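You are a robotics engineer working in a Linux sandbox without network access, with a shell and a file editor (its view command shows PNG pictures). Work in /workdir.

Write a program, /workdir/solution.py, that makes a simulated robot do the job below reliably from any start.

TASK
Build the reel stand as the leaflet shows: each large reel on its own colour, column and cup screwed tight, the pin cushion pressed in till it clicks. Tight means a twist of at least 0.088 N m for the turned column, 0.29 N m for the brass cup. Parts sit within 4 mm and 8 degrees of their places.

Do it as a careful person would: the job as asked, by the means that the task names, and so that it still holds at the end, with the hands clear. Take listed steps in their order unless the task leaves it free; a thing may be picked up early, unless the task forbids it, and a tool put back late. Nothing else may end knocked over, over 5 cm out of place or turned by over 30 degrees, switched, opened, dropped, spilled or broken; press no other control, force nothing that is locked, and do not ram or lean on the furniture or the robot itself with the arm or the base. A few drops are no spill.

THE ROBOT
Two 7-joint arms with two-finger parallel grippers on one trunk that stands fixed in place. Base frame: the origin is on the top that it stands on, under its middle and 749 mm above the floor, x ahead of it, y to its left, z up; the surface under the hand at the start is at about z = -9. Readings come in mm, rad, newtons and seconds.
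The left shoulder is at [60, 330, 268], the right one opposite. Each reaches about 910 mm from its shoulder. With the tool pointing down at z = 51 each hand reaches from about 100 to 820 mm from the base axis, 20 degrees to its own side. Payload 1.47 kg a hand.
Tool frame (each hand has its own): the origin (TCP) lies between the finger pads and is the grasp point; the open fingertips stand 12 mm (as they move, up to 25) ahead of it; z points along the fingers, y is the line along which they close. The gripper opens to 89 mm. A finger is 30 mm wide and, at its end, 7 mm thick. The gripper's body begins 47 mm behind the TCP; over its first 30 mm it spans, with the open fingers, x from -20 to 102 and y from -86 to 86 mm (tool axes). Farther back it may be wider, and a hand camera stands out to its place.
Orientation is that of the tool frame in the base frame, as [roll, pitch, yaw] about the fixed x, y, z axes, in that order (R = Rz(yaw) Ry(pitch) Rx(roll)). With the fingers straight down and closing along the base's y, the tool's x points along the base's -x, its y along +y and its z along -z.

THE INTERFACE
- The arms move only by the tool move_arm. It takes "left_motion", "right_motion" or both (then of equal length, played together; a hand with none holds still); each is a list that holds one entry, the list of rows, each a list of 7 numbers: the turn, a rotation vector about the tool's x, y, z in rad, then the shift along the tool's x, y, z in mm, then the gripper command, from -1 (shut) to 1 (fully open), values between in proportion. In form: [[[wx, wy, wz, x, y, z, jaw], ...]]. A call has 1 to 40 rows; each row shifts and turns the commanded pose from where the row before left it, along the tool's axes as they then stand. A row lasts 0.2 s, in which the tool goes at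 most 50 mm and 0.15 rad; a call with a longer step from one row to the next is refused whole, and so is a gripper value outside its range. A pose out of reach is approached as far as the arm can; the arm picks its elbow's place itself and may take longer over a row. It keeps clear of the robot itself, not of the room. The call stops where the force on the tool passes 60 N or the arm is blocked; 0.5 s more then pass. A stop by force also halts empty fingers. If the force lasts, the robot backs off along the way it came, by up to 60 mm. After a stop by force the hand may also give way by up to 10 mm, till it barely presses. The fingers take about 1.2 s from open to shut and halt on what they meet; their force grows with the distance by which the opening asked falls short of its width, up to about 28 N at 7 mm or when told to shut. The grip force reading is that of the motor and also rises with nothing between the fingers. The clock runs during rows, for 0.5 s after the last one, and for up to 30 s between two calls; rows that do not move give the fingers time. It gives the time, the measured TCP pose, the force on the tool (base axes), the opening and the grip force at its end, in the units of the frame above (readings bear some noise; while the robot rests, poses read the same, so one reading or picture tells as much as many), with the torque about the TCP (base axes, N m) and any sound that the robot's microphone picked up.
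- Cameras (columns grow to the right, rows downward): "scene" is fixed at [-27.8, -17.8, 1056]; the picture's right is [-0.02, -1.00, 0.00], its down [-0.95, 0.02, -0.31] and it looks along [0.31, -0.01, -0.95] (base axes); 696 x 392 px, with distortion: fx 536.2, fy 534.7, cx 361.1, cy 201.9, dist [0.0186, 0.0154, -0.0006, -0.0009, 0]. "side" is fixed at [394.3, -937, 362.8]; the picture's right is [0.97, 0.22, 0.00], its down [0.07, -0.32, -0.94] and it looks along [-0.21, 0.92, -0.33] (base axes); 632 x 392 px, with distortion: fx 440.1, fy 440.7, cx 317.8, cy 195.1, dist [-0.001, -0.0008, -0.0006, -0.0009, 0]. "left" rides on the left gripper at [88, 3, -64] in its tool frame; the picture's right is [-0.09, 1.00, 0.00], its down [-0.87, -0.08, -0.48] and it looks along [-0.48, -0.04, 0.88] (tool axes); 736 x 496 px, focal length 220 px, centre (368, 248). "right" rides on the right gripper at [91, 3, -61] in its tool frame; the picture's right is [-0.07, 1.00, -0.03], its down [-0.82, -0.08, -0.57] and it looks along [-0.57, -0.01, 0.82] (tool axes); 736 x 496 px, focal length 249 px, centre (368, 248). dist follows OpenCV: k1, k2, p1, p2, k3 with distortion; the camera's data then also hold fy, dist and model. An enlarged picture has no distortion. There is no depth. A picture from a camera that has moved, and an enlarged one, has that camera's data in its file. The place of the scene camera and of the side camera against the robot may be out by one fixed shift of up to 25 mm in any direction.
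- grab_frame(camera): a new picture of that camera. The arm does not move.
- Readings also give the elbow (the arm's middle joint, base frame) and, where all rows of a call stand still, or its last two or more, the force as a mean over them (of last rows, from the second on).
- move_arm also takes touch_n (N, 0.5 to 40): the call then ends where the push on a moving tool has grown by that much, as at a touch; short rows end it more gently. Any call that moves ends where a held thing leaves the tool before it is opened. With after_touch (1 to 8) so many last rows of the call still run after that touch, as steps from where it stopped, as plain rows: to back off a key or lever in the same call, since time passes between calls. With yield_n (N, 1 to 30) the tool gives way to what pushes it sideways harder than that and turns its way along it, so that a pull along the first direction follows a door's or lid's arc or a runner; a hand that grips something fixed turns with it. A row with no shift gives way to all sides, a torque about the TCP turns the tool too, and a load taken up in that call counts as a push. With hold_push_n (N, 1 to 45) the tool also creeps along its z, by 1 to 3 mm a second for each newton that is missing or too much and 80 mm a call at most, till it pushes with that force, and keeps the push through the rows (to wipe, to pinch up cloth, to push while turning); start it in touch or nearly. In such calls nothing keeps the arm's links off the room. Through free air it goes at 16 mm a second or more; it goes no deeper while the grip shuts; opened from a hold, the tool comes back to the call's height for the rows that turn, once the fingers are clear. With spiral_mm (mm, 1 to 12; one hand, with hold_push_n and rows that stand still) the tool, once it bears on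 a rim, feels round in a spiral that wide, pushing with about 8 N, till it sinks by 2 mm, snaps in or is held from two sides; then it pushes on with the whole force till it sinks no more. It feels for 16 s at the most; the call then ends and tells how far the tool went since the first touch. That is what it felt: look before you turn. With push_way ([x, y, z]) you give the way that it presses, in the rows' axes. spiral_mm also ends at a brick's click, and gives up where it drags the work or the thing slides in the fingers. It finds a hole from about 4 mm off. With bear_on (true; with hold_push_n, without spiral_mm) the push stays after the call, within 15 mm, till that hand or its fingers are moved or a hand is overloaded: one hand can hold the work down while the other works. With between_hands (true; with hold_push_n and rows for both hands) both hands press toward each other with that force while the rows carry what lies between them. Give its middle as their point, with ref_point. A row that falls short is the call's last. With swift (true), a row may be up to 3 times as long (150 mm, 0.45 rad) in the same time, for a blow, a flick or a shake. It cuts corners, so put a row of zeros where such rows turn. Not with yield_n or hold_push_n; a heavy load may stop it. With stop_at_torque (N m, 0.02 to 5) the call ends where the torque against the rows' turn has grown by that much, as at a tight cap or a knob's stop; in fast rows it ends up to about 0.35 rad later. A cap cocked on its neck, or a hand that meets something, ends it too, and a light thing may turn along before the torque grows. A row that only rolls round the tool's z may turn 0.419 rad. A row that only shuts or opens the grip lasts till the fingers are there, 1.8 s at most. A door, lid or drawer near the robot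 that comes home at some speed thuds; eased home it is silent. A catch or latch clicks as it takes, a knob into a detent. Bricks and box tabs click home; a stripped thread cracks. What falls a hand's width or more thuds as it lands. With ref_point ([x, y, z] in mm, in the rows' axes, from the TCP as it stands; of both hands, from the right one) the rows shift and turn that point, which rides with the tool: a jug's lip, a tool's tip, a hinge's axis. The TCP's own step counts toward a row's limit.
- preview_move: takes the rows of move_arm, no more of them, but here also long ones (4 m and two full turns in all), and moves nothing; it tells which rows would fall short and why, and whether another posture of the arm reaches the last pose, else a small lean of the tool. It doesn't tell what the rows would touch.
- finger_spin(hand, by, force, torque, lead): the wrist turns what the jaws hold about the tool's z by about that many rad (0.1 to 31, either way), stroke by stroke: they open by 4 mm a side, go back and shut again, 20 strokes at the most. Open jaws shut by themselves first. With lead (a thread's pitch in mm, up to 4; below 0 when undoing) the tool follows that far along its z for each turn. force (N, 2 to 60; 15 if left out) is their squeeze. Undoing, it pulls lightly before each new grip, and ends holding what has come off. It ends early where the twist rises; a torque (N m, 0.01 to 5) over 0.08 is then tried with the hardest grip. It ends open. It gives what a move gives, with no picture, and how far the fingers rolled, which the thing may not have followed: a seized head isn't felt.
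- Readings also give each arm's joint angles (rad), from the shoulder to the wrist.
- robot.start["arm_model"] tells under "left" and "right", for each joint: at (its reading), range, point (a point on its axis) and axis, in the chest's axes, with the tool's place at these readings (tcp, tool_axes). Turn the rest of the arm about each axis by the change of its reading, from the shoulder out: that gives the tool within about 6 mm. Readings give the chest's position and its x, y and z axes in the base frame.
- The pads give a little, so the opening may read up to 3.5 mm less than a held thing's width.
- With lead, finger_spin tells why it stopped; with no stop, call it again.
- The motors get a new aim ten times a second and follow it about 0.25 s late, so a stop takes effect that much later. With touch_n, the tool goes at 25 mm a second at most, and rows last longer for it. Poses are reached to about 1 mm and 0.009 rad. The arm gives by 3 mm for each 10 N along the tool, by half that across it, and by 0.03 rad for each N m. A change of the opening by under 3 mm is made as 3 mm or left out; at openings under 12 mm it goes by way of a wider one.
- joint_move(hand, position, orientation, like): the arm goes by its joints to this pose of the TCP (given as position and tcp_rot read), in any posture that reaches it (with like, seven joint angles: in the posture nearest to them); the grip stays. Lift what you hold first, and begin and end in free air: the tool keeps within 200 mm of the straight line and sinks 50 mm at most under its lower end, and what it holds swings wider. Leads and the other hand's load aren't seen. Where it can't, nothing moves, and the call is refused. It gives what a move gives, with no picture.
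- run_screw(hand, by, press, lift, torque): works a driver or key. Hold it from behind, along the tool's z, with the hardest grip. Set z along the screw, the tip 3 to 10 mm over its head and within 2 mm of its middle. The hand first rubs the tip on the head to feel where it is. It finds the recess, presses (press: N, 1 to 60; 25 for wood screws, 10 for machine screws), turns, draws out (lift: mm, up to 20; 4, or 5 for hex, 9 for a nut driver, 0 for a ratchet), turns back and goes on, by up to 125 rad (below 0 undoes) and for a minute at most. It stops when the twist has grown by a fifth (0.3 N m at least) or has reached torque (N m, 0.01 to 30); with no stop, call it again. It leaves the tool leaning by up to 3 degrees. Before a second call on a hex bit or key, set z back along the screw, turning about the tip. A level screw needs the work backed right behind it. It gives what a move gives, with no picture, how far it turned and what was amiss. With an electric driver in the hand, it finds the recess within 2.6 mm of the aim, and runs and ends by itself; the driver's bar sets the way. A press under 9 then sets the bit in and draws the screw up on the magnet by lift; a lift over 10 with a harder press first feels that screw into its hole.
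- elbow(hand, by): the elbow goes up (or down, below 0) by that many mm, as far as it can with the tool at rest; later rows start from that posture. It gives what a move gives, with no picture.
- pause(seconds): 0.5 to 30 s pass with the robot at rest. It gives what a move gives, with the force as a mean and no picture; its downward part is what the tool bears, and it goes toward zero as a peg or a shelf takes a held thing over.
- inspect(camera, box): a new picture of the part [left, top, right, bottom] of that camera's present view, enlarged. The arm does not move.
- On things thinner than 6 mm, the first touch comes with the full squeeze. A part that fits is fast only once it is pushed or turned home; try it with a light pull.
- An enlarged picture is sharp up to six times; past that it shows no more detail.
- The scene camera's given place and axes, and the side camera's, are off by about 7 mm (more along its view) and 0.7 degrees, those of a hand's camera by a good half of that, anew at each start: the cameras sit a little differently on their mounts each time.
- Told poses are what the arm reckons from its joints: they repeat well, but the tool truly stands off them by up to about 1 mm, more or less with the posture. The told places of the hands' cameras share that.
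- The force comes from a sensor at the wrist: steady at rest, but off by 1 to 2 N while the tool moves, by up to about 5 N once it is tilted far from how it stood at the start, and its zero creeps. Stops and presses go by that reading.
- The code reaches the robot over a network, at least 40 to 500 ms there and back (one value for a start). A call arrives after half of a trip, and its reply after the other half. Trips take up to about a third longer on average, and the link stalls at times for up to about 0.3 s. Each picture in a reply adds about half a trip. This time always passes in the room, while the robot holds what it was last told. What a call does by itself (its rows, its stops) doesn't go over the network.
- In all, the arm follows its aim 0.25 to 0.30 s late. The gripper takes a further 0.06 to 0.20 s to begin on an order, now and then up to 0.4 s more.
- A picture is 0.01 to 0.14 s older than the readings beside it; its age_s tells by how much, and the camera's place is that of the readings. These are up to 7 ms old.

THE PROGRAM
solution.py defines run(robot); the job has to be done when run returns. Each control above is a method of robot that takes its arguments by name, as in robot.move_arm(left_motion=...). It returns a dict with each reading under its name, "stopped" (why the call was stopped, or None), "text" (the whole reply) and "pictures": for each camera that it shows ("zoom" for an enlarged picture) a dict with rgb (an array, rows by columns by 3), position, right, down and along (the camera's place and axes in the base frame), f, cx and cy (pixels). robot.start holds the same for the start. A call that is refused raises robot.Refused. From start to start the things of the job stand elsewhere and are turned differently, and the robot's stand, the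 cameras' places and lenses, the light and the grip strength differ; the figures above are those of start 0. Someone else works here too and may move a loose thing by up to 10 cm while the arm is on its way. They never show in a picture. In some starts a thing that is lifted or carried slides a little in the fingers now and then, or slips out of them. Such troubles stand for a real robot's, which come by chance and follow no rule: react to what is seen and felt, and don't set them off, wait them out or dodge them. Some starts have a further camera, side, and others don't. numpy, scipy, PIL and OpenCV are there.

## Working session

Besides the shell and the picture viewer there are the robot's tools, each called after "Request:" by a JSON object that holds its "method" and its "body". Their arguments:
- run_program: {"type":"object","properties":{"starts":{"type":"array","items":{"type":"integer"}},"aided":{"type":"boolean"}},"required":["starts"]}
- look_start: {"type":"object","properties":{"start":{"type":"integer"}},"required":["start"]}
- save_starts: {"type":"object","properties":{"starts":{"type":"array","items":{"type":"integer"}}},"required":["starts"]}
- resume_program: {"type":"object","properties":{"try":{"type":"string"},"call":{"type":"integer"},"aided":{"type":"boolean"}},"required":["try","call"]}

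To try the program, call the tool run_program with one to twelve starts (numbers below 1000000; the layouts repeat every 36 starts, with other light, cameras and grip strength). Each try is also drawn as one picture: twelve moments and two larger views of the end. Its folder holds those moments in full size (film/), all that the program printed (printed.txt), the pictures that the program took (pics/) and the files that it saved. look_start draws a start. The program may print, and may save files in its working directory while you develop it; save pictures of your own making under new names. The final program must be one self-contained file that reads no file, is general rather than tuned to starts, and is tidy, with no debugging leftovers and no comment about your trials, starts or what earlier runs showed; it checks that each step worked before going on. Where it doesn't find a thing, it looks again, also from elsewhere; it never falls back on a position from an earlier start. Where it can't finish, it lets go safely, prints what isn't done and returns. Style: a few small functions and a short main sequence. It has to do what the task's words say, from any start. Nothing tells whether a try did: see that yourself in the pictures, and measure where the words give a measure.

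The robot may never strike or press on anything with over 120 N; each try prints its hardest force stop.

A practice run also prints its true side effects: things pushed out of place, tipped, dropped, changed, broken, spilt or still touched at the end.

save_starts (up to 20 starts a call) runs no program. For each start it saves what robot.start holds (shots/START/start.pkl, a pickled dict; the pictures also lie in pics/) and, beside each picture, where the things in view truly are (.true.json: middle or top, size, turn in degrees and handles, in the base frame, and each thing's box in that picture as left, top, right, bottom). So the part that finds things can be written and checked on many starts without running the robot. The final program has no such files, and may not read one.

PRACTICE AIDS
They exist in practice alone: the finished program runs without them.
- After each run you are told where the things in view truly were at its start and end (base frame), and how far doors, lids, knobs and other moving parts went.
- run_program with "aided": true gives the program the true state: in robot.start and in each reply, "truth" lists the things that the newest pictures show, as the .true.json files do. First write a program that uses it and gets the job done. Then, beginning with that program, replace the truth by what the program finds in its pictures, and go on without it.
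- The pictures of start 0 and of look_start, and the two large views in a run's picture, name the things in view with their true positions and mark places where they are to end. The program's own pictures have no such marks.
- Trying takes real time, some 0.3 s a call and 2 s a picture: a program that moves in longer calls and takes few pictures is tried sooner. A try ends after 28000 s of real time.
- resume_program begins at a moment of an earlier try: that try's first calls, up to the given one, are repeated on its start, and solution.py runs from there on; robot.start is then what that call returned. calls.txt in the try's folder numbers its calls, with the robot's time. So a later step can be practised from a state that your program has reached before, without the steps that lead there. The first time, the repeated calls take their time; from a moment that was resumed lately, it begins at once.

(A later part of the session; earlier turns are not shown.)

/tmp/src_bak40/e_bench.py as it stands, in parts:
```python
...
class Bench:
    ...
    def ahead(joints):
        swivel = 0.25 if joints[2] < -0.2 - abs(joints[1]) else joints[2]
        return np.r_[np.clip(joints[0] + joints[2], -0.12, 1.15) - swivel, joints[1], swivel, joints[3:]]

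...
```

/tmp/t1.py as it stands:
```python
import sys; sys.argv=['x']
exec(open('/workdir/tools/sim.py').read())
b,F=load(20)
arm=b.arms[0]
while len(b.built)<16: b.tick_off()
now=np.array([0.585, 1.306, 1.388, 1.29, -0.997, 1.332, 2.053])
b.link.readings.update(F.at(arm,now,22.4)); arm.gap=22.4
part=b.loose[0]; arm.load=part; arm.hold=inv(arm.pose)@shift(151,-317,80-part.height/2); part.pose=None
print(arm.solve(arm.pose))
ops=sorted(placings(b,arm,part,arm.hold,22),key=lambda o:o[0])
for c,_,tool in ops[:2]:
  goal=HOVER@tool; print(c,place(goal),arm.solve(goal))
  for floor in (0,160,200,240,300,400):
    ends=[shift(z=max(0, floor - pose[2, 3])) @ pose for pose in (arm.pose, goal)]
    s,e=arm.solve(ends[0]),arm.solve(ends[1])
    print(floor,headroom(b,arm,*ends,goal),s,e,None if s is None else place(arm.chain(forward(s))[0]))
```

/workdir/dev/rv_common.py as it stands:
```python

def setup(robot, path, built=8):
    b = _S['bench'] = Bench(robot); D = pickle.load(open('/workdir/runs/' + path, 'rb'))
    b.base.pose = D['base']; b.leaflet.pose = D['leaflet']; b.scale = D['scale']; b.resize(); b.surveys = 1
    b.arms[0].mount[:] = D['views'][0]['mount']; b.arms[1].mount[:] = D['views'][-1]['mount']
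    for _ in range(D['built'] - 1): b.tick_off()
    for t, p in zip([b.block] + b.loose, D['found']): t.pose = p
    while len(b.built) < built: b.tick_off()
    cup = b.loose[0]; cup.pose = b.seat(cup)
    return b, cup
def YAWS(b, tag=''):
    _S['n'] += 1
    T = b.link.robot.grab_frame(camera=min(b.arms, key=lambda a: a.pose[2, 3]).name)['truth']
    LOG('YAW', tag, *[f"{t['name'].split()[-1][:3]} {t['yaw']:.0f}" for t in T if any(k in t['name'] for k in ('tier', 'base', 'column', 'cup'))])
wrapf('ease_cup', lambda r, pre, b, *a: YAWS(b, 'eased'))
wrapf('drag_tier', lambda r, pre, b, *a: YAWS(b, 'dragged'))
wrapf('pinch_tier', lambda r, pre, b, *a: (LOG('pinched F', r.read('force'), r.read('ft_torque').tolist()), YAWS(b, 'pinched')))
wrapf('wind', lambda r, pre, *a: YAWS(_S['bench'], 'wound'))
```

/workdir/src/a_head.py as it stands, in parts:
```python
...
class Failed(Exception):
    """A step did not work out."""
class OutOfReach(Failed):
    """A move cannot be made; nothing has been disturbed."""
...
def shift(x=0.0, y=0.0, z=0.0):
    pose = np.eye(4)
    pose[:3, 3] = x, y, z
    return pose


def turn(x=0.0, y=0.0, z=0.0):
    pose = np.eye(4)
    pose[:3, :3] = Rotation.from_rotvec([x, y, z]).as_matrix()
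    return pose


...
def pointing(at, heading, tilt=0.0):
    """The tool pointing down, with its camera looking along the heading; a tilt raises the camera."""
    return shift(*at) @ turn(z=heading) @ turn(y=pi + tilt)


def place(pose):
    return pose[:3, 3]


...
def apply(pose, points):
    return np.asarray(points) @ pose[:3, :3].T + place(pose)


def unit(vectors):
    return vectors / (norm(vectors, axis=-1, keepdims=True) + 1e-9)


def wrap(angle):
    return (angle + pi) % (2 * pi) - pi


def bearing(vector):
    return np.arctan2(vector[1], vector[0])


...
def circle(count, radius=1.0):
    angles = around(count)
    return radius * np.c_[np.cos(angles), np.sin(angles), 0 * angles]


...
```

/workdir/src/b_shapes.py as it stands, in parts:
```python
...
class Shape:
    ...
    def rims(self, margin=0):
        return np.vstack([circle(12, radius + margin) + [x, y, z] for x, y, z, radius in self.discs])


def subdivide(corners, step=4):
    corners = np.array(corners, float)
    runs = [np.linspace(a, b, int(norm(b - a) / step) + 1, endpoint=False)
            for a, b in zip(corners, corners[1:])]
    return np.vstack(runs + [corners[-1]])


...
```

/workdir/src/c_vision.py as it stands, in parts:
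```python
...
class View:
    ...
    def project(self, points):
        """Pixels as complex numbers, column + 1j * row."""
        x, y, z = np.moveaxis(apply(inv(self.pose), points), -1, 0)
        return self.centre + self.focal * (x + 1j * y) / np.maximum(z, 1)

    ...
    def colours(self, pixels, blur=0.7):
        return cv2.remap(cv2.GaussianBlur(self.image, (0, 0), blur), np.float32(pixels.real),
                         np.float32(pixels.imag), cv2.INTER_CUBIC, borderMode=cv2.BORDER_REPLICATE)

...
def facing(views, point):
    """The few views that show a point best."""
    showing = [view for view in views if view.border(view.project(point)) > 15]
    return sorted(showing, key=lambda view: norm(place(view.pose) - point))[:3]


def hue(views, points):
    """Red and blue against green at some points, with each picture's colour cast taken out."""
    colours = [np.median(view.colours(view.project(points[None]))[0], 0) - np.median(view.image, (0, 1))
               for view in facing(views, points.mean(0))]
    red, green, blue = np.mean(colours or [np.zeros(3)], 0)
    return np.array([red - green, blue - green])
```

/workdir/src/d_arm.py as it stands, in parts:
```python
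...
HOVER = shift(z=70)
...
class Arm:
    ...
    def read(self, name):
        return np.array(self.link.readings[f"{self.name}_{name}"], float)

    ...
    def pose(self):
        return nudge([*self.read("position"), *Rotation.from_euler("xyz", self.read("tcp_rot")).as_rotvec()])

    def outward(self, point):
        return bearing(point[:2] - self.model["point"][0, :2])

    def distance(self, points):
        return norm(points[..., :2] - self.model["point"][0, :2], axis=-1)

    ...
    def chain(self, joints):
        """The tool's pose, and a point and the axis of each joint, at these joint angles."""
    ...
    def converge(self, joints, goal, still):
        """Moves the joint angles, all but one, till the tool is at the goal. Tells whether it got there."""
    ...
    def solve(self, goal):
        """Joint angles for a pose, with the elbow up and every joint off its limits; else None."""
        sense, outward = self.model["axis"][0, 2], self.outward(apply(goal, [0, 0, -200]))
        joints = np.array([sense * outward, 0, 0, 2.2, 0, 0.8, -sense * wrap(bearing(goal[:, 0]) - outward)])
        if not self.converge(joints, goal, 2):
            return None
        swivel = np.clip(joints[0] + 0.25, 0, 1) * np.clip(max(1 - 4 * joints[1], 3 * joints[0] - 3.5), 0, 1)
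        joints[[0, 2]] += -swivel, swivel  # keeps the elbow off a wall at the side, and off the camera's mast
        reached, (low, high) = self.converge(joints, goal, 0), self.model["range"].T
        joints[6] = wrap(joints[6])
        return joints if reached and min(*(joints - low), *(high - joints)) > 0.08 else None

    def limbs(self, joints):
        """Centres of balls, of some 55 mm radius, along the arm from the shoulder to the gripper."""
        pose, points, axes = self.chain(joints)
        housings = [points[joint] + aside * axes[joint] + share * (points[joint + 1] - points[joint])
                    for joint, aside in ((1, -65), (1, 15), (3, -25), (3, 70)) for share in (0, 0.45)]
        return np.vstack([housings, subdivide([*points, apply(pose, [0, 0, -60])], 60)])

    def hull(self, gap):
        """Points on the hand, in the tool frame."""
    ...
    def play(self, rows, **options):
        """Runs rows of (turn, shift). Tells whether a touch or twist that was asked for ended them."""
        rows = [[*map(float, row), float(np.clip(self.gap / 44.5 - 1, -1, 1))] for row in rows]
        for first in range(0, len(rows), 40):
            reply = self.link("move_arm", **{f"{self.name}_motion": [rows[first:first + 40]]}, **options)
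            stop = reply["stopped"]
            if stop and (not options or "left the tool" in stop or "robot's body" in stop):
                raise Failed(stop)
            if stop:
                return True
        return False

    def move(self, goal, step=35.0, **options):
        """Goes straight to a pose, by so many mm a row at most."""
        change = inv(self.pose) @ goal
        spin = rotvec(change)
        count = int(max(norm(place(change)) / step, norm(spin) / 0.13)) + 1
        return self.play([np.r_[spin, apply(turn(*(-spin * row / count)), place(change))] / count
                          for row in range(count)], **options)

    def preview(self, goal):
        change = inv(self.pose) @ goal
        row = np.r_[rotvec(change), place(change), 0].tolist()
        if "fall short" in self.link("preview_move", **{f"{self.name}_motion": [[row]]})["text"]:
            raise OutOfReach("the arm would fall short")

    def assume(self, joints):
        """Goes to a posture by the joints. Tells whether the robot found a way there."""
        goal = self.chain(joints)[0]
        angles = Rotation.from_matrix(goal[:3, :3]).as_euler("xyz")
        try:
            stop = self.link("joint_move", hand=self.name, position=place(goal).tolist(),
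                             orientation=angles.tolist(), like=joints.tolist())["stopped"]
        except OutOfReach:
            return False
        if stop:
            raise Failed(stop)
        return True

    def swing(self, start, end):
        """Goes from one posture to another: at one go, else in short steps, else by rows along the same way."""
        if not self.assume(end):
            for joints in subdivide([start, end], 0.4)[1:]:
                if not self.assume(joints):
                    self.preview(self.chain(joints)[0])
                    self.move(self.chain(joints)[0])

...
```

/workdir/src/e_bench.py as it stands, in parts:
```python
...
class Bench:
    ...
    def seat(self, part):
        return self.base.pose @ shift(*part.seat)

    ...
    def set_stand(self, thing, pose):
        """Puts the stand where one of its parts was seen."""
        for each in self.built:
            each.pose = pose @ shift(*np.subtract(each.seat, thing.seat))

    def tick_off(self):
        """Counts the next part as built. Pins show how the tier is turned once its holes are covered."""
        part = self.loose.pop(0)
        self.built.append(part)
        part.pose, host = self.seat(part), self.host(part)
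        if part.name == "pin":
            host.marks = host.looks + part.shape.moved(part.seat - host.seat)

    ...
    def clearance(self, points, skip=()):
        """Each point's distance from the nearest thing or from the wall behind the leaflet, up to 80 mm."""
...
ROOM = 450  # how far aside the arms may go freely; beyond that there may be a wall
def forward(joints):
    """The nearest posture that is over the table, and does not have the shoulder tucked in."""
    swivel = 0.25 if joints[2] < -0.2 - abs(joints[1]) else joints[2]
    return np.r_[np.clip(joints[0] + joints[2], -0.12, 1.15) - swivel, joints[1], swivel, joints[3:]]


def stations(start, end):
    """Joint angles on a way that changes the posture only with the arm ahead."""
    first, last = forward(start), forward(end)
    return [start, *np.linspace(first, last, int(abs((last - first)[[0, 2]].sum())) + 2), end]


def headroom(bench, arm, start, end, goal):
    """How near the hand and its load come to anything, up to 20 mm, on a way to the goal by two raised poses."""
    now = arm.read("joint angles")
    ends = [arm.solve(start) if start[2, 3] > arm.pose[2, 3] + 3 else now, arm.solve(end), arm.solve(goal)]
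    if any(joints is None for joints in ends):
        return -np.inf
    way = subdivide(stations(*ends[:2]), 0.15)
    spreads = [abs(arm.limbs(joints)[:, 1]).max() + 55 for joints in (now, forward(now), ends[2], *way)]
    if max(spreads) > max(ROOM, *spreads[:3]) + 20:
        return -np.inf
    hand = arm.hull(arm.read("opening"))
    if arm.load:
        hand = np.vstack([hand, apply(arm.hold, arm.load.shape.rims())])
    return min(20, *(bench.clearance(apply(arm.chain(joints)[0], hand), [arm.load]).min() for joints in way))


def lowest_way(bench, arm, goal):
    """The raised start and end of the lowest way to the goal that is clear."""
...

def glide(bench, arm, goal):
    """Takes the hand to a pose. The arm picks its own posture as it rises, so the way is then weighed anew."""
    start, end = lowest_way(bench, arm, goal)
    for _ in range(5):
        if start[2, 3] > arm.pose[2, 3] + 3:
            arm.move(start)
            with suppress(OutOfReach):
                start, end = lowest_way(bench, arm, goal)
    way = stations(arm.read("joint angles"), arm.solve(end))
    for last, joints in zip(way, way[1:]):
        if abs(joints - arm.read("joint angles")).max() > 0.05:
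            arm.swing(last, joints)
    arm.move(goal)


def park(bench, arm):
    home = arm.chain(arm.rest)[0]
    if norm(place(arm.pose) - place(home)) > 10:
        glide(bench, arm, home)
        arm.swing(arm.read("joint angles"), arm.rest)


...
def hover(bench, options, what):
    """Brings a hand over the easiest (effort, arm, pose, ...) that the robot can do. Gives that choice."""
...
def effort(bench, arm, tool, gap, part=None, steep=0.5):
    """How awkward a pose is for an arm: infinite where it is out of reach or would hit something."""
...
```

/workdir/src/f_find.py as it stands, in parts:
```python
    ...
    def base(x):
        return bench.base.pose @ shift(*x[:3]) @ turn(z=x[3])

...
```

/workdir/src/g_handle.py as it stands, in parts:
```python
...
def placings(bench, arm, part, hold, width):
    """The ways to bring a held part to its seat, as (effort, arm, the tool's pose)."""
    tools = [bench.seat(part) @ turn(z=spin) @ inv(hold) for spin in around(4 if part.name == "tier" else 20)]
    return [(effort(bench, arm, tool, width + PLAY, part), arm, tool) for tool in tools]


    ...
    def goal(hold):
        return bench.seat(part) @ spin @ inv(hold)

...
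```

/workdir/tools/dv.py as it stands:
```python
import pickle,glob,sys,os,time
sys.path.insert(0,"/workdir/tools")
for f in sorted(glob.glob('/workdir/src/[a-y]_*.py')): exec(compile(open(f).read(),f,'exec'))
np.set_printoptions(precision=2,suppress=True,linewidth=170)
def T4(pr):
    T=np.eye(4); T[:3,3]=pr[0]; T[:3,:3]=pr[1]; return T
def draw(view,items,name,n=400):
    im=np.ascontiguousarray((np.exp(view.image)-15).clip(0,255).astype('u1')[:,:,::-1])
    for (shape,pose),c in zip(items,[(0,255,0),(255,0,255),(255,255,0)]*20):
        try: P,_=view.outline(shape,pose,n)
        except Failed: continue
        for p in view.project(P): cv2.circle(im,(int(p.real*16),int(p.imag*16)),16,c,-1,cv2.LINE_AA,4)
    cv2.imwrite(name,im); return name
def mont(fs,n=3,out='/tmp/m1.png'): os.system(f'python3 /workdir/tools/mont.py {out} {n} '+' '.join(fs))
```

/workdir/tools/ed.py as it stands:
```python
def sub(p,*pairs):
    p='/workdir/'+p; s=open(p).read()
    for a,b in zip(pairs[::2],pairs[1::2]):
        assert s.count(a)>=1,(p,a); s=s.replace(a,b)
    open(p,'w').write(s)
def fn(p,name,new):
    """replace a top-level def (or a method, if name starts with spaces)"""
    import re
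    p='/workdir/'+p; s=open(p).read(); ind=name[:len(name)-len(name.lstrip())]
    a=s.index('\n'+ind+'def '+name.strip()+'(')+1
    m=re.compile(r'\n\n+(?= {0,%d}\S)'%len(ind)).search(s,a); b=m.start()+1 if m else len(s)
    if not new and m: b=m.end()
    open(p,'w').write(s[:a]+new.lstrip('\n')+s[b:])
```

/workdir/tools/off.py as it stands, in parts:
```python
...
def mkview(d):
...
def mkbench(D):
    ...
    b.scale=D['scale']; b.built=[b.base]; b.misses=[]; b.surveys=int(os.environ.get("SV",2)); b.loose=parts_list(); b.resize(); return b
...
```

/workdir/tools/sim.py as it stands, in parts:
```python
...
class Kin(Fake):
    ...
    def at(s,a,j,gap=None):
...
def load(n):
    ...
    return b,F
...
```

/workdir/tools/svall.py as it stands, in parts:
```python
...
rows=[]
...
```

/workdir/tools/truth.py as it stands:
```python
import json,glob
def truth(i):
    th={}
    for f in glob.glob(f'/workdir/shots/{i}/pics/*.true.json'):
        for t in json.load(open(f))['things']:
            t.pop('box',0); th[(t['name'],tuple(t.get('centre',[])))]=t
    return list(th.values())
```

```bash
cd /workdir; cat > /tmp/e1.py <<'EOF'
exec(open('/workdir/tools/ed.py').read())
fn('src/e_bench.py', 'forward', '''def forward(arm, joints):
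    """The nearest posture that is over the table, and does not have the shoulder tucked in."""
    heading, swivel = arm.heading(arm.chain(joints)[0]), (0.25 - joints[2]) * (joints[2] < -0.2 - abs(joints[1]))
    return joints + [np.clip(heading, -0.12, 1.15) - heading - swivel, 0, swivel, 0, 0, 0, 0]
''')
fn('src/e_bench.py', 'stations', '''def stations(arm, start, end):
    """Joint angles on a way that changes the posture only with the arm ahead."""
    first, last = forward(arm, start), forward(arm, end)
    return [start, *np.linspace(first, last, int(abs((last - first)[[0, 2]].sum())) + 2), end]
''')
sub('src/e_bench.py', "stations(*ends[:2])", "stations(arm, *ends[:2])", "forward(now)", "forward(arm, now)", 'stations(arm.read(', 'stations(arm, arm.read(',
"""            with suppress(OutOfReach):
                start, end = lowest_way(bench, arm, goal)
""", """            start, end = lowest_way(bench, arm, goal)
""")
sub('src/d_arm.py', '''    def distance(self, points):
''', '''    def heading(self, pose):
        """The angle of the first joint that points the arm at this pose's wrist."""
        return self.model["axis"][0, 2] * self.outward(apply(pose, [0, 0, -200]))

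    def distance(self, points):
''', '''        sense, outward = self.model["axis"][0, 2], self.outward(apply(goal, [0, 0, -200]))
        joints = np.array([sense * outward, 0, 0, 2.2, 0, 0.8, -sense * wrap(bearing(goal[:, 0]) - outward)])
''', '''        heading, spin = self.heading(goal), self.model["axis"][0, 2] * bearing(goal[:, 0])
        joints = np.array([heading, 0, 0, 2.2, 0, 0.8, wrap(heading - spin)])
''')
EOF
python3 /tmp/e1.py; sed -i 's/forward(s)/forward(arm,s)/' /tmp/t1.py; python3 /tmp/t1.py | head -8
cat > /tmp/t6.py <<'EOF'
import sys; lay=int(sys.argv[1]); sys.argv=['x']
exec(open('/workdir/tools/sim.py').read())
b,F=load(lay); rng=np.random.default_rng(lay)
while len(b.built)<16: b.tick_off()
n=bad=0; tops=[]
while n<60:
    arm=b.arms[rng.integers(2)]
    T=pointing((rng.uniform(50,580),rng.uniform(-480,480),30),rng.uniform(-pi,pi),rng.choice([0,0,.3,-.3]))
    if effort(b,arm,T,30)>15: continue
    T=HOVER@T; j=arm.solve(T); d=rng.uniform(-1.2,1.2); ok=True
    for k in range(8): j[2]+=d/8; ok&=arm.converge(j,T,2)
    if not ok or arm.chain(j)[1][3,2]<300: continue
    ops=[(effort(b,arm,g,30),g) for g in [pointing(place(b.base.pose)+[0,0,230],a) for a in rng.uniform(-pi,pi,3)]]
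    c,g=min(ops,key=lambda o:o[0])
    if c==np.inf: continue
    b.link.readings.update(F.at(arm,j,22.4)); arm.gap=22.4; n+=1
    try: glide(b,arm,g)
    except OutOfReach:
        bad+=1; print(lay,'BAD',arm.name,place(T),j,'z',arm.pose[2,3].round(),end=' ')
        try: park(b,arm); print('parks')
        except OutOfReach: print('STUCK')
print(lay,n,bad)
EOF
export OMP_NUM_THREADS=1 OPENBLAS_NUM_THREADS=1; time (printf '%s\n' 20 34 24 19 | xargs -P2 -n1 python3 /tmp/t6.py)
```

```text
[ 0.87  0.87  0.67  1.35 -0.22  1.05  1.71]
1.746180973533861 [246.97 157.76 197.51] [-0.25 -0.73  0.69  2.58  0.56  1.49  0.3 ]
0 7.777670101336625 [ 0.87  0.87  0.67  1.35 -0.22  1.05  1.71] [-0.25 -0.73  0.69  2.58  0.56  1.49  0.3 ] [ 271.18 -286.48  100.21]
160 7.781965999600345 [ 0.88  0.8   0.67  1.28 -0.17  1.17  1.71] [-0.25 -0.73  0.69  2.58  0.56  1.49  0.3 ] [ 271.18 -286.48  160.  ]
200 7.7832344243452525 [ 0.89  0.77  0.69  1.2  -0.17  1.27  1.72] [-0.25 -0.73  0.69  2.58  0.56  1.5   0.3 ] [ 271.18 -286.48  200.  ]
240 7.804393791780058 [ 0.89  0.77  0.72  1.1  -0.18  1.38  1.74] [-0.25 -0.75  0.63  2.48  0.52  1.61  0.32] [ 271.17 -286.48  240.  ]
300 10.449827397589402 [ 0.91  0.85  0.9   0.85 -0.34  1.59  1.81] [-0.25 -0.74  0.56  2.32  0.47  1.77  0.35] [ 271.18 -286.48  300.  ]
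400 -inf None [-0.25 -0.65  0.48  2.    0.41  2.    0.42] None
20 BAD left [ 323.36 -287.79  100.  ] [ 1.66  1.05 -0.92  1.14  0.8   1.3   1.37] z 240.0 STUCK
20 BAD right [375.14 119.7  100.  ] [ 1.83  0.69 -1.03  1.84  0.7   1.02 -0.2 ] z 400.0 STUCK
20 BAD right [ 450.69 -373.09  100.  ] [ 0.86 -0.07 -0.98  2.5  -0.1   0.69  1.9 ] z 100.0 STUCK
20 BAD left [ 155.09 -145.85  100.  ] [ 1.41  0.12 -0.03  2.41 -0.31  0.35 -2.48] z 400.0 parks
20 BAD left [ 239.2  -285.34  100.  ] [ 1.44  0.77 -0.36  1.35  0.6   1.16 -1.96] z 300.0 parks
20 BAD left [ 242.23 -237.87  100.  ] [ 1.5   0.43 -0.27  1.97  0.43  0.5   2.49] z 400.0 parks
20 60 6
34 60 0
24 BAD left [ 352.77 -204.01  100.  ] [ 1.82  0.93 -1.08  1.53  0.86  1.2   0.19] z 300.0 STUCK
24 60 1
19 60 0
real	0m18.127s
user	0m35.019s
sys	0m0.181s
```

```bash
cd /workdir; cat > /tmp/e1.py <<'EOF'
exec(open('/workdir/tools/ed.py').read())
fn('src/e_bench.py', 'headroom', '''def headroom(bench, arm, way, last):
    """How near the hand and its load come to anything, up to 20 mm, on a way that leads on to a last posture."""
    now, way = arm.read("joint angles"), subdivide(way, 0.15)
    spreads = [abs(arm.limbs(joints)[:, 1]).max() + 55 for joints in (now, forward(arm, now), last, *way)]
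    if max(spreads) > max(ROOM, *spreads[:3]) + 20:
        return -np.inf
    hand = arm.hull(arm.read("opening"))
    if arm.load:
        hand = np.vstack([hand, apply(arm.hold, arm.load.shape.rims())])
    return min(20, *(bench.clearance(apply(arm.chain(joints)[0], hand), [arm.load]).min() for joints in way))


def routes(arm, goal):
    """Ways toward a goal, the lowest first, as (the pose to rise to before, if any; the postures on the way)."""
    now = arm.read("joint angles")
    for floor in (0, 160, 200, 240, 300, 400):
        start, end = (shift(z=max(0, floor - pose[2, 3])) @ pose for pose in (arm.pose, goal))
        first, last, rises = arm.solve(start), arm.solve(end), floor > arm.pose[2, 3] + 3
        if last is not None and not rises:
            yield None, stations(arm, now, last)
        if last is not None and first is not None:
            yield (start, stations(arm, first, last)) if rises else (None, [now, *stations(arm, first, last)])
''')
fn('src/e_bench.py', 'lowest_way', '''def clear_route(bench, arm, goal):
    last, best = arm.solve(goal), (0, None, None)
    for start, way in routes(arm, goal) if last is not None else ():
        best = max(best, (headroom(bench, arm, way, last), start, way), key=lambda route: route[0])
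        if best[0] >= 20:
            break
    if best[0] <= 0:
        raise OutOfReach("the hand has no clear way")
    return best[1:]
''')
fn('src/e_bench.py', 'glide', '''def glide(bench, arm, goal):
    """Takes the hand to a pose. The arm picks its own posture as it rises, so the way is then weighed anew."""
    for _ in range(6):
        start, way = clear_route(bench, arm, goal)
        if start is None:
            arm.follow(way)
            return arm.move(goal)
        arm.move(start)
    raise OutOfReach("the hand does not rise")
''')
fn('src/d_arm.py', '    swing', '''    def follow(self, way):
        """Goes from posture to posture: at one go, else in short steps, else by rows along the same way."""
        for start, end in zip(way, way[1:]):
            if abs(end - self.read("joint angles")).max() > 0.05 and not self.assume(end):
                for joints in subdivide([start, end], 0.4)[1:]:
                    if not self.assume(joints):
                        self.preview(self.chain(joints)[0])
                        self.move(self.chain(joints)[0])
''')
sub('src/e_bench.py', 'arm.swing(arm.read("joint angles"), arm.rest)', 'arm.follow([arm.read("joint angles"), arm.rest])')
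sub('src/d_arm.py', '''        goal = self.chain(joints)[0]
        angles =''', '''        start, goal = self.pose, self.chain(joints)[0]
        angles =''', '''        if stop:
            raise Failed(stop)
        return True
''', '''        if stop and "blocked" in stop:
            self.move(shift(*30 * unit(place(start) - place(self.pose) + [0, 0, 5])) @ self.pose, 12)
        if stop:
            raise Failed(stop)
        return True
''')
EOF
python3 /tmp/e1.py; export OMP_NUM_THREADS=1 OPENBLAS_NUM_THREADS=1; time (printf '%s\n' 20 34 24 19 18 12 7 9 | xargs -P2 -n1 python3 /tmp/t6.py)
```

```text
20 BAD right [ 450.69 -373.09  100.  ] [ 0.86 -0.07 -0.98  2.5  -0.1   0.69  1.9 ] z 100.0 STUCK
20 60 1
34 60 0
24 60 0
19 60 0
18 60 0
12 60 0
7 60 0
9 60 0
real	0m29.929s
user	0m58.168s
sys	0m0.428s
```

```bash
cd /workdir; grep -n "def routes\|def follow\|def clear_route" src/*.py; cat > /tmp/t7.py <<'EOF'
exec(open('/workdir/tools/off.py').read())
out=[]
for f in sorted(glob.glob('runs/*/sv1.pkl')):
  try:
    D=pickle.load(open(f,'rb')); V=[mkview(d) for d in D['views']]; b=mkbench(D)
    if D.get('built',1)!=1: continue
    for t,p in zip([b.block]+b.loose,D['found']): t.pose=p
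    G=[t for t in b.loose if t.name=='large reel']; ring=circle(12,10*b.scale)
    S=np.array([hue(V,apply(b.seat(p),ring)) for p in G]); R=np.array([hue(V,o.middle+ring+[0,0,o.height/2]) for o in G])
    out.append((f,S,R))
  except Exception as e: pass
pickle.dump(out,open('/tmp/hues.pkl','wb'))
EOF
time python3 /tmp/t7.py; cat > /tmp/t8.py <<'EOF'
import pickle,numpy as np,itertools
from scipy.spatial.distance import cdist
from scipy.optimize import linear_sum_assignment as L
np.set_printoptions(precision=2,suppress=True,linewidth=170)
H=pickle.load(open('/tmp/hues.pkl','rb')); print(len(H))
S=np.array([h[1] for h in H]); R=np.array([h[2] for h in H])
print('S',S.mean(0).ravel(),'\n sd',S.std(0).ravel()); print('R',R.mean(0).ravel(),'\n sd',R.std(0).ravel())
Dm=np.array([cdist(s,r) for s,r in zip(S,R)]); print('min\n',Dm.min(0),'\nmax diag',Dm.max(0).diagonal(),'p95',np.percentile(Dm,95,axis=0).diagonal())
for name,c in dict(sq=lambda d:d**2,lin=lambda d:d,cap25=lambda d:np.minimum(d,.25)**2,cap30=lambda d:np.minimum(d,.3)**2,cap40=lambda d:np.minimum(d,.4)**2,log=lambda d:np.log1p((d/.2)**2)).items():
    e0=e1=e2=n=0
    for s,r in zip(S,R):
        i,j=L(c(cdist(s,r))); e0+=(i!=j).any()
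        for k in range(4):
            n+=1
            i,j=L(c(cdist(s[k:],r[k+1:]))); e1+=(i!=j+1).any()
            i,j=L(c(cdist(s[k:],np.vstack([[0,0],r[k+1:]])))); e2+=(i!=j).any()
    print(name,'all',e0,'one lost',e1,'one false',e2,'of',n)
EOF
python3 /tmp/t8.py
```

```text
src/d_arm.py:153:    def follow(self, way):
src/e_bench.py:177:def routes(arm, goal):
src/e_bench.py:189:def clear_route(bench, arm, goal):
115
S [ 0.78  0.19  0.01 -0.47 -0.39 -0.23 -0.32  0.63  0.19  0.25] 
 sd [0.09 0.12 0.04 0.1  0.05 0.06 0.06 0.08 0.05 0.06]
R [ 0.83  0.17  0.01 -0.49 -0.42 -0.26 -0.35  0.65  0.21  0.25] 
 sd [0.16 0.12 0.04 0.12 0.05 0.07 0.06 0.1  0.09 0.07]
min
 [[0.   0.77 1.   0.86 0.11]
 [0.58 0.01 0.31 0.62 0.56]
 [0.71 0.31 0.01 0.48 0.55]
 [0.68 0.62 0.7  0.02 0.52]
 [0.21 0.4  0.59 0.36 0.01]] 
max diag [0.43 0.3  0.21 0.22 0.67] p95 [0.35 0.25 0.16 0.15 0.21]
sq all 0 one lost 1 one false 159 of 460
lin all 0 one lost 1 one false 37 of 460
cap25 all 1 one lost 10 one false 24 of 460
cap30 all 1 one lost 5 one false 22 of 460
cap40 all 1 one lost 4 one false 19 of 460
log all 1 one lost 1 one false 15 of 460
real	0m32.586s
user	0m24.924s
sys	0m1.636s
```

```bash
cd /workdir; cat > dev/rv.py <<'EOF'

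def run(robot):
    b, part = setup(robot, '065_start20/sv1.pkl', 16); arm = b.arms[0]; _S['all'] = 1
    b.set_stand(b.base, shift(191, 140, b.table) @ turn(z=np.radians(173 - 90)))
    arm.gap, arm.load, arm.hold, part.pose = 0, part, inv(arm.pose) @ shift(151, -317, 80 - part.height / 2), None
    hover(b, placings(b, arm, part, arm.hold, 22), 'x')
EOF
tools/mk dev/hooks.py dev/rv_common.py dev/rv.py
```

```text
1674 /workdir/solution.py
```

Request:
{"method": "resume_program", "body": {"try": "072_start380", "call": 816, "aided": true}}

```text
start 380: the simulator could not run this start; take another
```

```bash
cd /workdir; tools/mk; cut -c1-200 runs/074_start380/log.txt
```

```text
1556 /workdir/solution.py
cut: runs/074_start380/log.txt: No such file or directory
```

```bash
cd /workdir; ls runs | tail -4; ls runs/072_start383/pics | wc -l; cat tools/mont.py | head -20; free -m | head -2
```

```text
072_start382
072_start383
072_start384
073_start380
340
import sys,cv2,numpy as np
out=sys.argv[1]; nc=int(sys.argv[2]); fs=sys.argv[3:]
ims=[cv2.imread(f) for f in fs]
W=max(i.shape[1] for i in ims);H=max(i.shape[0] for i in ims)
nr=(len(ims)+nc-1)//nc
M=np.zeros((nr*H,nc*W,3),np.uint8)
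for k,i in enumerate(ims):
    i=i.copy(); cv2.putText(i,fs[k].split('/')[-1],(5,15),0,0.5,(255,0,255),1)
    M[k//nc*H:k//nc*H+i.shape[0],k%nc*W:k%nc*W+i.shape[1]]=i
if M.shape[1]>1600: M=cv2.resize(M,None,fx=1600/M.shape[1],fy=1600/M.shape[1],interpolation=cv2.INTER_AREA)
cv2.imwrite(out,M)
               total        used        free      shared  buff/cache   available
Mem:            3983         365        2993          13         880        3618
```

```bash
cd /workdir/runs/072_start383/pics; python3 /workdir/tools/mont.py /tmp/m1.png 4 442_zoom.png 497_zoom.png 577_zoom.png 666_zoom.png 676_zoom.png 688_zoom.png 737_zoom.png 747_zoom.png; sed -n '385,560p' ../calls.txt | awk '{printf "%s:%s:%s ", $1,$2,substr($4,1,4)}'
```

```text
385:626.5:insp 386:628.2:join 387:629.2:join 388:630.2:move 389:630.4:insp 390:662.6:join 391:663.6:join 392:664.6:move 393:665.9:join 394:669.3:join 395:671.4:join 396:674.2:move 397:674.4:prev 398:674.7:insp 399:676.9:move 400:678.2:move 401:679.7:move 402:680.7:move 403:682.6:move 404:685.0:move 405:687.1:join 406:688.1:move 407:691.6:join 408:693.2:move 409:696.4:join 410:698.5:join 411:699.5:move 412:699.8:insp 413:701.4:join 414:702.4:move 415:702.7:insp 416:704.4:join 417:705.4:move 418:705.7:insp 419:707.3:join 420:708.3:move 421:708.5:insp 422:709.7:move 423:711.7:join 424:712.7:move 425:716.1:join 426:718.3:join 427:719.3:move 428:719.5:insp 429:721.2:join 430:722.2:move 431:722.4:insp 432:725.0:join 433:726.8:move 434:727.0:insp 435:728.6:join 436:729.6:move 437:729.9:insp 438:762.1:join 439:763.1:join 440:764.1:move 441:765.4:join 442:768.8:join 443:771.0:join 444:773.6:move 445:773.9:prev 446:776.0:move 447:778.2:join 448:779.5:join 449:782.1:move 450:782.3:prev 451:782.6:insp 452:784.7:move 453:787.5:move 454:788.9:move 455:789.9:move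 456:791.9:move 457:794.4:move 458:795.6:join 459:797.8:join 460:798.8:join 461:799.8:move 462:803.2:join 463:804.8:move 464:808.0:join 465:810.2:join 466:811.2:move 467:811.5:insp 468:813.1:join 469:814.1:move 470:814.4:insp 471:816.1:join 472:817.1:move 473:817.4:insp 474:819.0:join 475:820.0:join 476:821.0:move 477:821.2:insp 478:822.4:move 479:824.4:join 480:825.4:move 481:828.8:join 482:831.0:join 483:832.0:move 484:832.2:insp 485:833.9:join 486:834.9:move 487:835.1:insp 488:837.6:join 489:839.4:move 490:839.7:insp 491:841.3:join 492:842.3:move 493:842.6:insp 494:874.7:join 495:875.7:move 496:876.9:join 497:880.3:join 498:882.6:join 499:884.9:move 500:885.1:prev 501:887.3:move 502:891.9:join 503:894.2:move 504:894.4:prev 505:896.6:move 506:901.0:join 507:903.8:move 508:904.1:prev 509:906.7:move 510:908.1:join 511:910.5:move 512:910.7:prev 513:913.0:move 514:914.5:join 515:916.1:move 516:916.3:prev 517:917.8:move 518:920.8:join 519:922.4:join 520:925.3:move 521:925.5:prev 522:927.0:move 523:929.2:move 524:931.0:join 525:932.9:join 526:935.5:move 527:935.8:prev 528:936.0:insp 529:937.9:move 530:939.3:move 531:940.5:move 532:941.5:move 533:943.5:move 534:945.8:move 535:948.0:join 536:949.0:move 537:952.4:join 538:954.0:move 539:957.2:join 540:959.3:join 541:960.3:move 542:960.6:insp 543:962.2:join 544:963.2:move 545:963.5:insp 546:966.0:join 547:967.8:move 548:968.0:insp 549:969.6:join 550:970.6:join 551:971.6:move 552:971.9:insp 553:973.0:move 554:975.0:join 555:976.0:move 556:979.4:join 557:981.6:join 558:982.6:move 559:982.8:insp 560:984.5:join 
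```

View /tmp/m1.png

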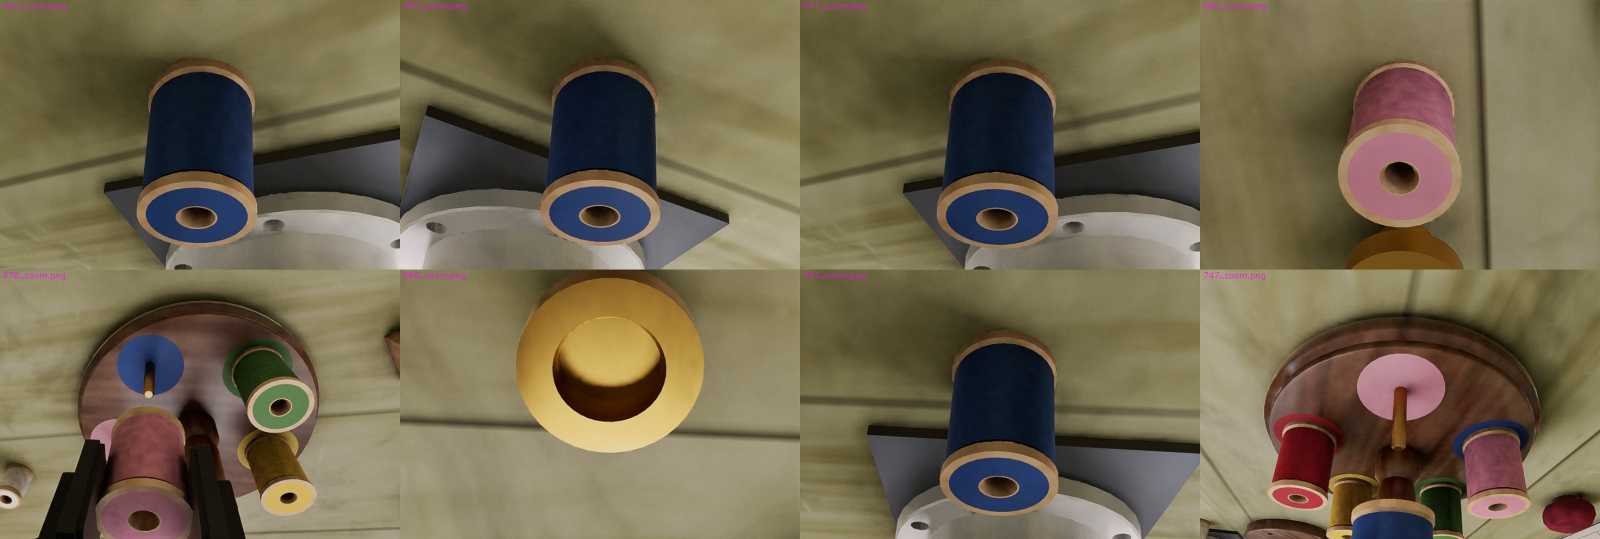

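```bash
cd /workdir; cat >> /tmp/t8.py <<'EOF'
for (f,s,r),d in zip(H,Dm):
    m=d[0,4]**2+d[4,0]**2-d[0,0]**2-d[4,4]**2
    if d.diagonal().max()>0.38 or m<0.3: print(f,d.diagonal(),'margin %.2f'%m,'S',s[[0,4]].ravel(),'R',r[[0,4]].ravel())
EOF
python3 /tmp/t8.py | tail -n +19; grep -n -A4 "^ROBOT_FEET" src/b_shapes.py; grep -l "held up" runs/*/printed.txt | tail -20
```

```text
runs/019_start0/sv1.pkl [0.12 0.12 0.03 0.11 0.67] margin 0.00 S [0.83 0.17 0.17 0.22] R [0.84 0.28 0.84 0.28]
runs/020_start152/sv1.pkl [0.43 0.05 0.06 0.12 0.03] margin 1.30 S [0.75 0.05 0.14 0.17] R [ 1.16 -0.04  0.15  0.2 ]
runs/027_start184/sv1.pkl [0.17 0.24 0.16 0.06 0.21] margin 0.17 S [0.62 0.04 0.13 0.15] R [0.46 0.1  0.32 0.24]
runs/028_start184/sv1.pkl [0.21 0.25 0.19 0.12 0.22] margin 0.13 S [0.63 0.04 0.13 0.15] R [0.43 0.1  0.33 0.24]
runs/033_start184/sv1.pkl [0.18 0.25 0.17 0.09 0.22] margin 0.15 S [0.62 0.04 0.13 0.15] R [0.45 0.1  0.33 0.24]
runs/035_start184/sv1.pkl [0.19 0.25 0.16 0.12 0.22] margin 0.14 S [0.62 0.04 0.13 0.15] R [0.44 0.1  0.33 0.24]
runs/054_start332/sv1.pkl [0.41 0.08 0.07 0.12 0.06] margin 0.99 S [0.68 0.13 0.14 0.21] R [1.08 0.09 0.19 0.24]
runs/054_start335/sv1.pkl [0.41 0.07 0.05 0.13 0.03] margin 1.27 S [0.84 0.21 0.21 0.28] R [1.2  0.41 0.18 0.29]
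runs/065_start20/sv1.pkl [0.27 0.17 0.01 0.06 0.05] margin 0.15 S [0.65 0.24 0.17 0.21] R [0.38 0.2  0.22 0.23]
125:ROBOT_FEET = (turned((57, 0), (57, 55), (38, 60), (38, 150))
126-              + copies(turned((64, 0), (64, 12), (50, 25), (50, 330)) + Shape(discs=((0, 0, 330, 70),))
127-                       + Shape(discs=tuple((x, y, 0, 20) for x in range(-60, 61, 20) for y in (-45, 0, 45))),
128-                       [(60, 330, 0), (60, -330, 0)]))
129-
runs/020_start146/printed.txt
runs/020_start153/printed.txt
runs/024_start148/printed.txt
runs/028_start200/printed.txt
runs/040_start250/printed.txt
runs/040_start254/printed.txt
runs/052_start328/printed.txt
runs/054_start328/printed.txt
runs/062_start24/printed.txt
runs/072_start383/printed.txt
```

```bash
cd /workdir; cat > /tmp/t7.py <<'EOF'
exec(open('/workdir/tools/off.py').read())
def cols(views,points):
    return np.array([np.median(view.colours(view.project(points[None]))[0], 0) - np.median(view.image, (0, 1)) for view in facing(views, points.mean(0))])
out=[]
for f in sorted(glob.glob('runs/0[2-9]*/sv1.pkl')):
  try:
    D=pickle.load(open(f,'rb')); V=[mkview(d) for d in D['views']]; b=mkbench(D)
    if D.get('built',1)!=1: continue
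    for t,p in zip([b.block]+b.loose,D['found']): t.pose=p
    G=[t for t in b.loose if t.name=='large reel']; ring=circle(12,10*b.scale)
    S=[cols(V,apply(b.seat(p),ring)) for p in G]; R=[cols(V,o.middle+ring+[0,0,o.height/2]) for o in G]
    out.append((f,S,R,[o.middle for o in G]))
  except Exception as e: pass
pickle.dump(out,open('/tmp/hues2.pkl','wb'))
EOF
python3 /tmp/t7.py; cat > /tmp/t9.py <<'EOF'
import pickle,numpy as np
from scipy.spatial.distance import cdist
np.set_printoptions(precision=2,suppress=True,linewidth=170)
H=pickle.load(open('/tmp/hues2.pkl','rb'))
def h(c): return np.array([c[0]-c[1],c[2]-c[1]])
for name,pick in dict(mean=lambda C:h(C.mean(0)),dark=lambda C:h(C[C.sum(1).argmin()]),sat=lambda C:max((h(c) for c in C),key=np.linalg.norm)).items():
    rows=[]
    for f,S,R,M in H:
        s=np.array([pick(C) for C in S]); r=np.array([pick(C) for C in R])
        rows.append((r[0,0]-r[4,0],s[0,0]-s[4,0],f[5:-8],len(R[0]),M[0][:2].round().tolist(),M[4][:2].round().tolist()))
    print(name,'reels',[(round(float(a),2),f,n,m,m2) for a,b,f,n,m,m2 in sorted(rows)[:7]]); print('    spots',[(round(float(r[1]),2),r[2]) for r in sorted(rows,key=lambda r:r[1])[:4]])
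EOF
python3 /tmp/t9.py
```

```text
mean reels [(0.09, '028_start184', 2, [72.0, -71.0], [446.0, 375.0]), (0.11, '035_start184', 2, [71.0, -71.0], [445.0, 375.0]), (0.12, '033_start184', 2, [71.0, -71.0], [445.0, 375.0]), (0.14, '027_start184', 2, [72.0, -71.0], [446.0, 375.0]), (0.16, '065_start20', 2, [41.0, 229.0], [358.0, 433.0]), (0.35, '027_start200', 2, [43.0, 231.0], [361.0, 432.0]), (0.35, '054_start344', 2, [40.0, 230.0], [358.0, 432.0])]
    spots [(0.36, '026_start34'), (0.43, '051_start322'), (0.48, '065_start20'), (0.48, '033_start200')]
dark reels [(0.08, '028_start184', 2, [72.0, -71.0], [446.0, 375.0]), (0.1, '035_start184', 2, [71.0, -71.0], [445.0, 375.0]), (0.13, '033_start184', 2, [71.0, -71.0], [445.0, 375.0]), (0.14, '027_start184', 2, [72.0, -71.0], [446.0, 375.0]), (0.14, '065_start20', 2, [41.0, 229.0], [358.0, 433.0]), (0.36, '054_start344', 2, [40.0, 230.0], [358.0, 432.0]), (0.37, '027_start200', 2, [43.0, 231.0], [361.0, 432.0])]
    spots [(0.23, '026_start34'), (0.43, '051_start322'), (0.44, '027_start204'), (0.49, '033_start200')]
sat reels [(0.11, '028_start184', 2, [72.0, -71.0], [446.0, 375.0]), (0.14, '035_start184', 2, [71.0, -71.0], [445.0, 375.0]), (0.14, '065_start20', 2, [41.0, 229.0], [358.0, 433.0]), (0.16, '033_start184', 2, [71.0, -71.0], [445.0, 375.0]), (0.17, '027_start184', 2, [72.0, -71.0], [446.0, 375.0]), (0.36, '054_start344', 2, [40.0, 230.0], [358.0, 432.0]), (0.37, '027_start200', 2, [43.0, 231.0], [361.0, 432.0])]
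    spots [(0.42, '051_start322'), (0.47, '033_start200'), (0.48, '026_start34'), (0.51, '065_start20')]
```

```bash
cd /workdir; python3 tools/svall.py runs/028_start184/sv1.pkl,72,-71 runs/028_start184/sv1.pkl,446,375 runs/065_start20/sv1.pkl,41,229 runs/065_start20/sv1.pkl,358,433
```

```text
(no output)
```

View /tmp/m1.png

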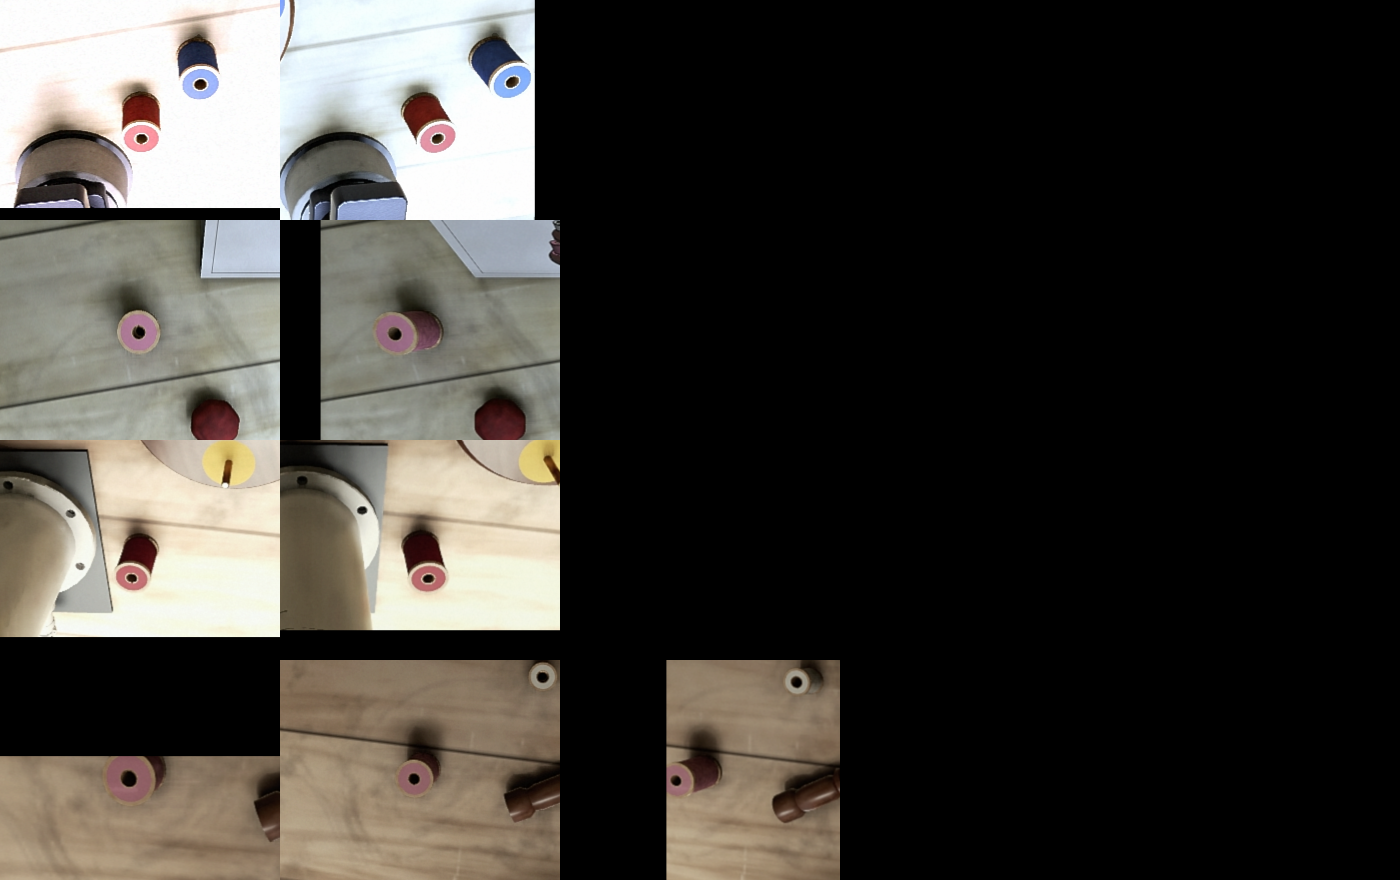

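```bash
cd /workdir; cat > /tmp/t7.py <<'EOF'
exec(open('/workdir/tools/off.py').read())
out=[]
for f in sorted(glob.glob('runs/0[2-9]*/sv1.pkl')):
  try:
    D=pickle.load(open(f,'rb')); V=[mkview(d) for d in D['views']]; b=mkbench(D)
    if D.get('built',1)!=1: continue
    for t,p in zip([b.block]+b.loose,D['found']): t.pose=p
    G=[t for t in b.loose if t.name=='large reel']; ring=circle(12,10*b.scale)
    S=np.array([hue(V,apply(b.seat(p),ring)) for p in G])
    R=np.array([[hue(V,apply(o.pose,ring+[0,0,z*o.height])) for o in G] for z in (0.15,0.5,1)])
    X=np.array([hue(V,o.middle+ring) for o in b.loose if o.name in('cup','cushion')])
    out.append((f,S,R,X))
  except Exception as e: pass
pickle.dump(out,open('/tmp/hues3.pkl','wb'))
EOF
python3 /tmp/t7.py; cat > /tmp/t9.py <<'EOF'
import pickle,numpy as np
from scipy.spatial.distance import cdist
from scipy.optimize import linear_sum_assignment as L
np.set_printoptions(precision=2,suppress=True,linewidth=170)
H=pickle.load(open('/tmp/hues3.pkl','rb')); print(len(H),'cup, cushion',np.mean([h[3] for h in H],0).ravel())
for name,w in dict(low=(1,0,0),mid=(0,1,0),top=(0,0,1),ends=(.5,0,.5),all=(1/3,1/3,1/3)).items():
    S=np.array([h[1] for h in H]); R=np.array([np.tensordot(w,h[2],1) for h in H]); D=np.array([cdist(s,r) for s,r in zip(S,R)])
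    M=np.array([(d**2+d.T**2-np.add.outer(d.diagonal()**2,d.diagonal()**2)+9*np.eye(5)) for d in D])
    print(name,'red-pink',np.sort(R[:,0,0]-R[:,4,0])[:6],'swap margin rp %.2f yg %.2f'%(M[:,0,4].min(),M[:,1,2].min()),'maxdiag',D.max(0).diagonal())
    for cn,c in dict(sq=lambda d:d**2,log=lambda d:np.log1p((d/.2)**2),log3=lambda d:np.log1p((d/.3)**2)).items():
        e=np.zeros(5,int)
        for s,r,h in zip(S,R,H):
            i,j=L(c(cdist(s,r))); e[0]+=(i!=j).any()
            for k in range(4):
                i,j=L(c(cdist(s[k:],r[k+1:]))); e[1]+=(i!=j+1).any()
                for n,x in enumerate([[0,0],*h[3]]):
                    i,j=L(c(cdist(s[k:],np.vstack([x,r[k+1:]])))); e[2+n]+=(i!=j).any()
        print('    ',cn,e)
EOF
python3 /tmp/t9.py
```

```text
111 cup, cushion [ 0.2  -0.55  0.84  0.26]
low red-pink [0.23 0.26 0.26 0.26 0.27 0.3 ] swap margin rp 0.28 yg 0.21 maxdiag [0.61 0.7  0.4  0.55 0.44]
     sq [  0  11 124 190 331]
     log [ 0 10 79 46 17]
     log3 [ 0 10 98 46 30]
mid red-pink [0.15 0.18 0.21 0.24 0.25 0.25] swap margin rp 0.18 yg 0.04 maxdiag [0.57 0.69 0.4  0.72 0.41]
     sq [  0  26 149 191 333]
     log [ 0 24 72 28 55]
     log3 [ 0 24 88 30 68]
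top red-pink [0.1  0.12 0.12 0.14 0.16 0.35] swap margin rp 0.13 yg 0.16 maxdiag [0.42 0.3  0.21 0.23 0.22]
     sq [  0   0 154 170 323]
     log [ 0  0 11  2  0]
     log3 [ 0  0 32  1  0]
ends red-pink [0.38 0.39 0.4  0.41 0.41 0.41] swap margin rp 0.39 yg 0.22 maxdiag [0.42 0.45 0.26 0.32 0.27]
     sq [  0   0 116 182 329]
     log [ 0  0 30 13  0]
     log3 [ 0  0 65 12  1]
all red-pink [0.33 0.37 0.37 0.37 0.37 0.39] swap margin rp 0.38 yg 0.19 maxdiag [0.46 0.48 0.27 0.37 0.31]
     sq [  0   1 117 184 331]
     log [ 0  1 34 13  1]
     log3 [ 0  1 63 10  5]
```

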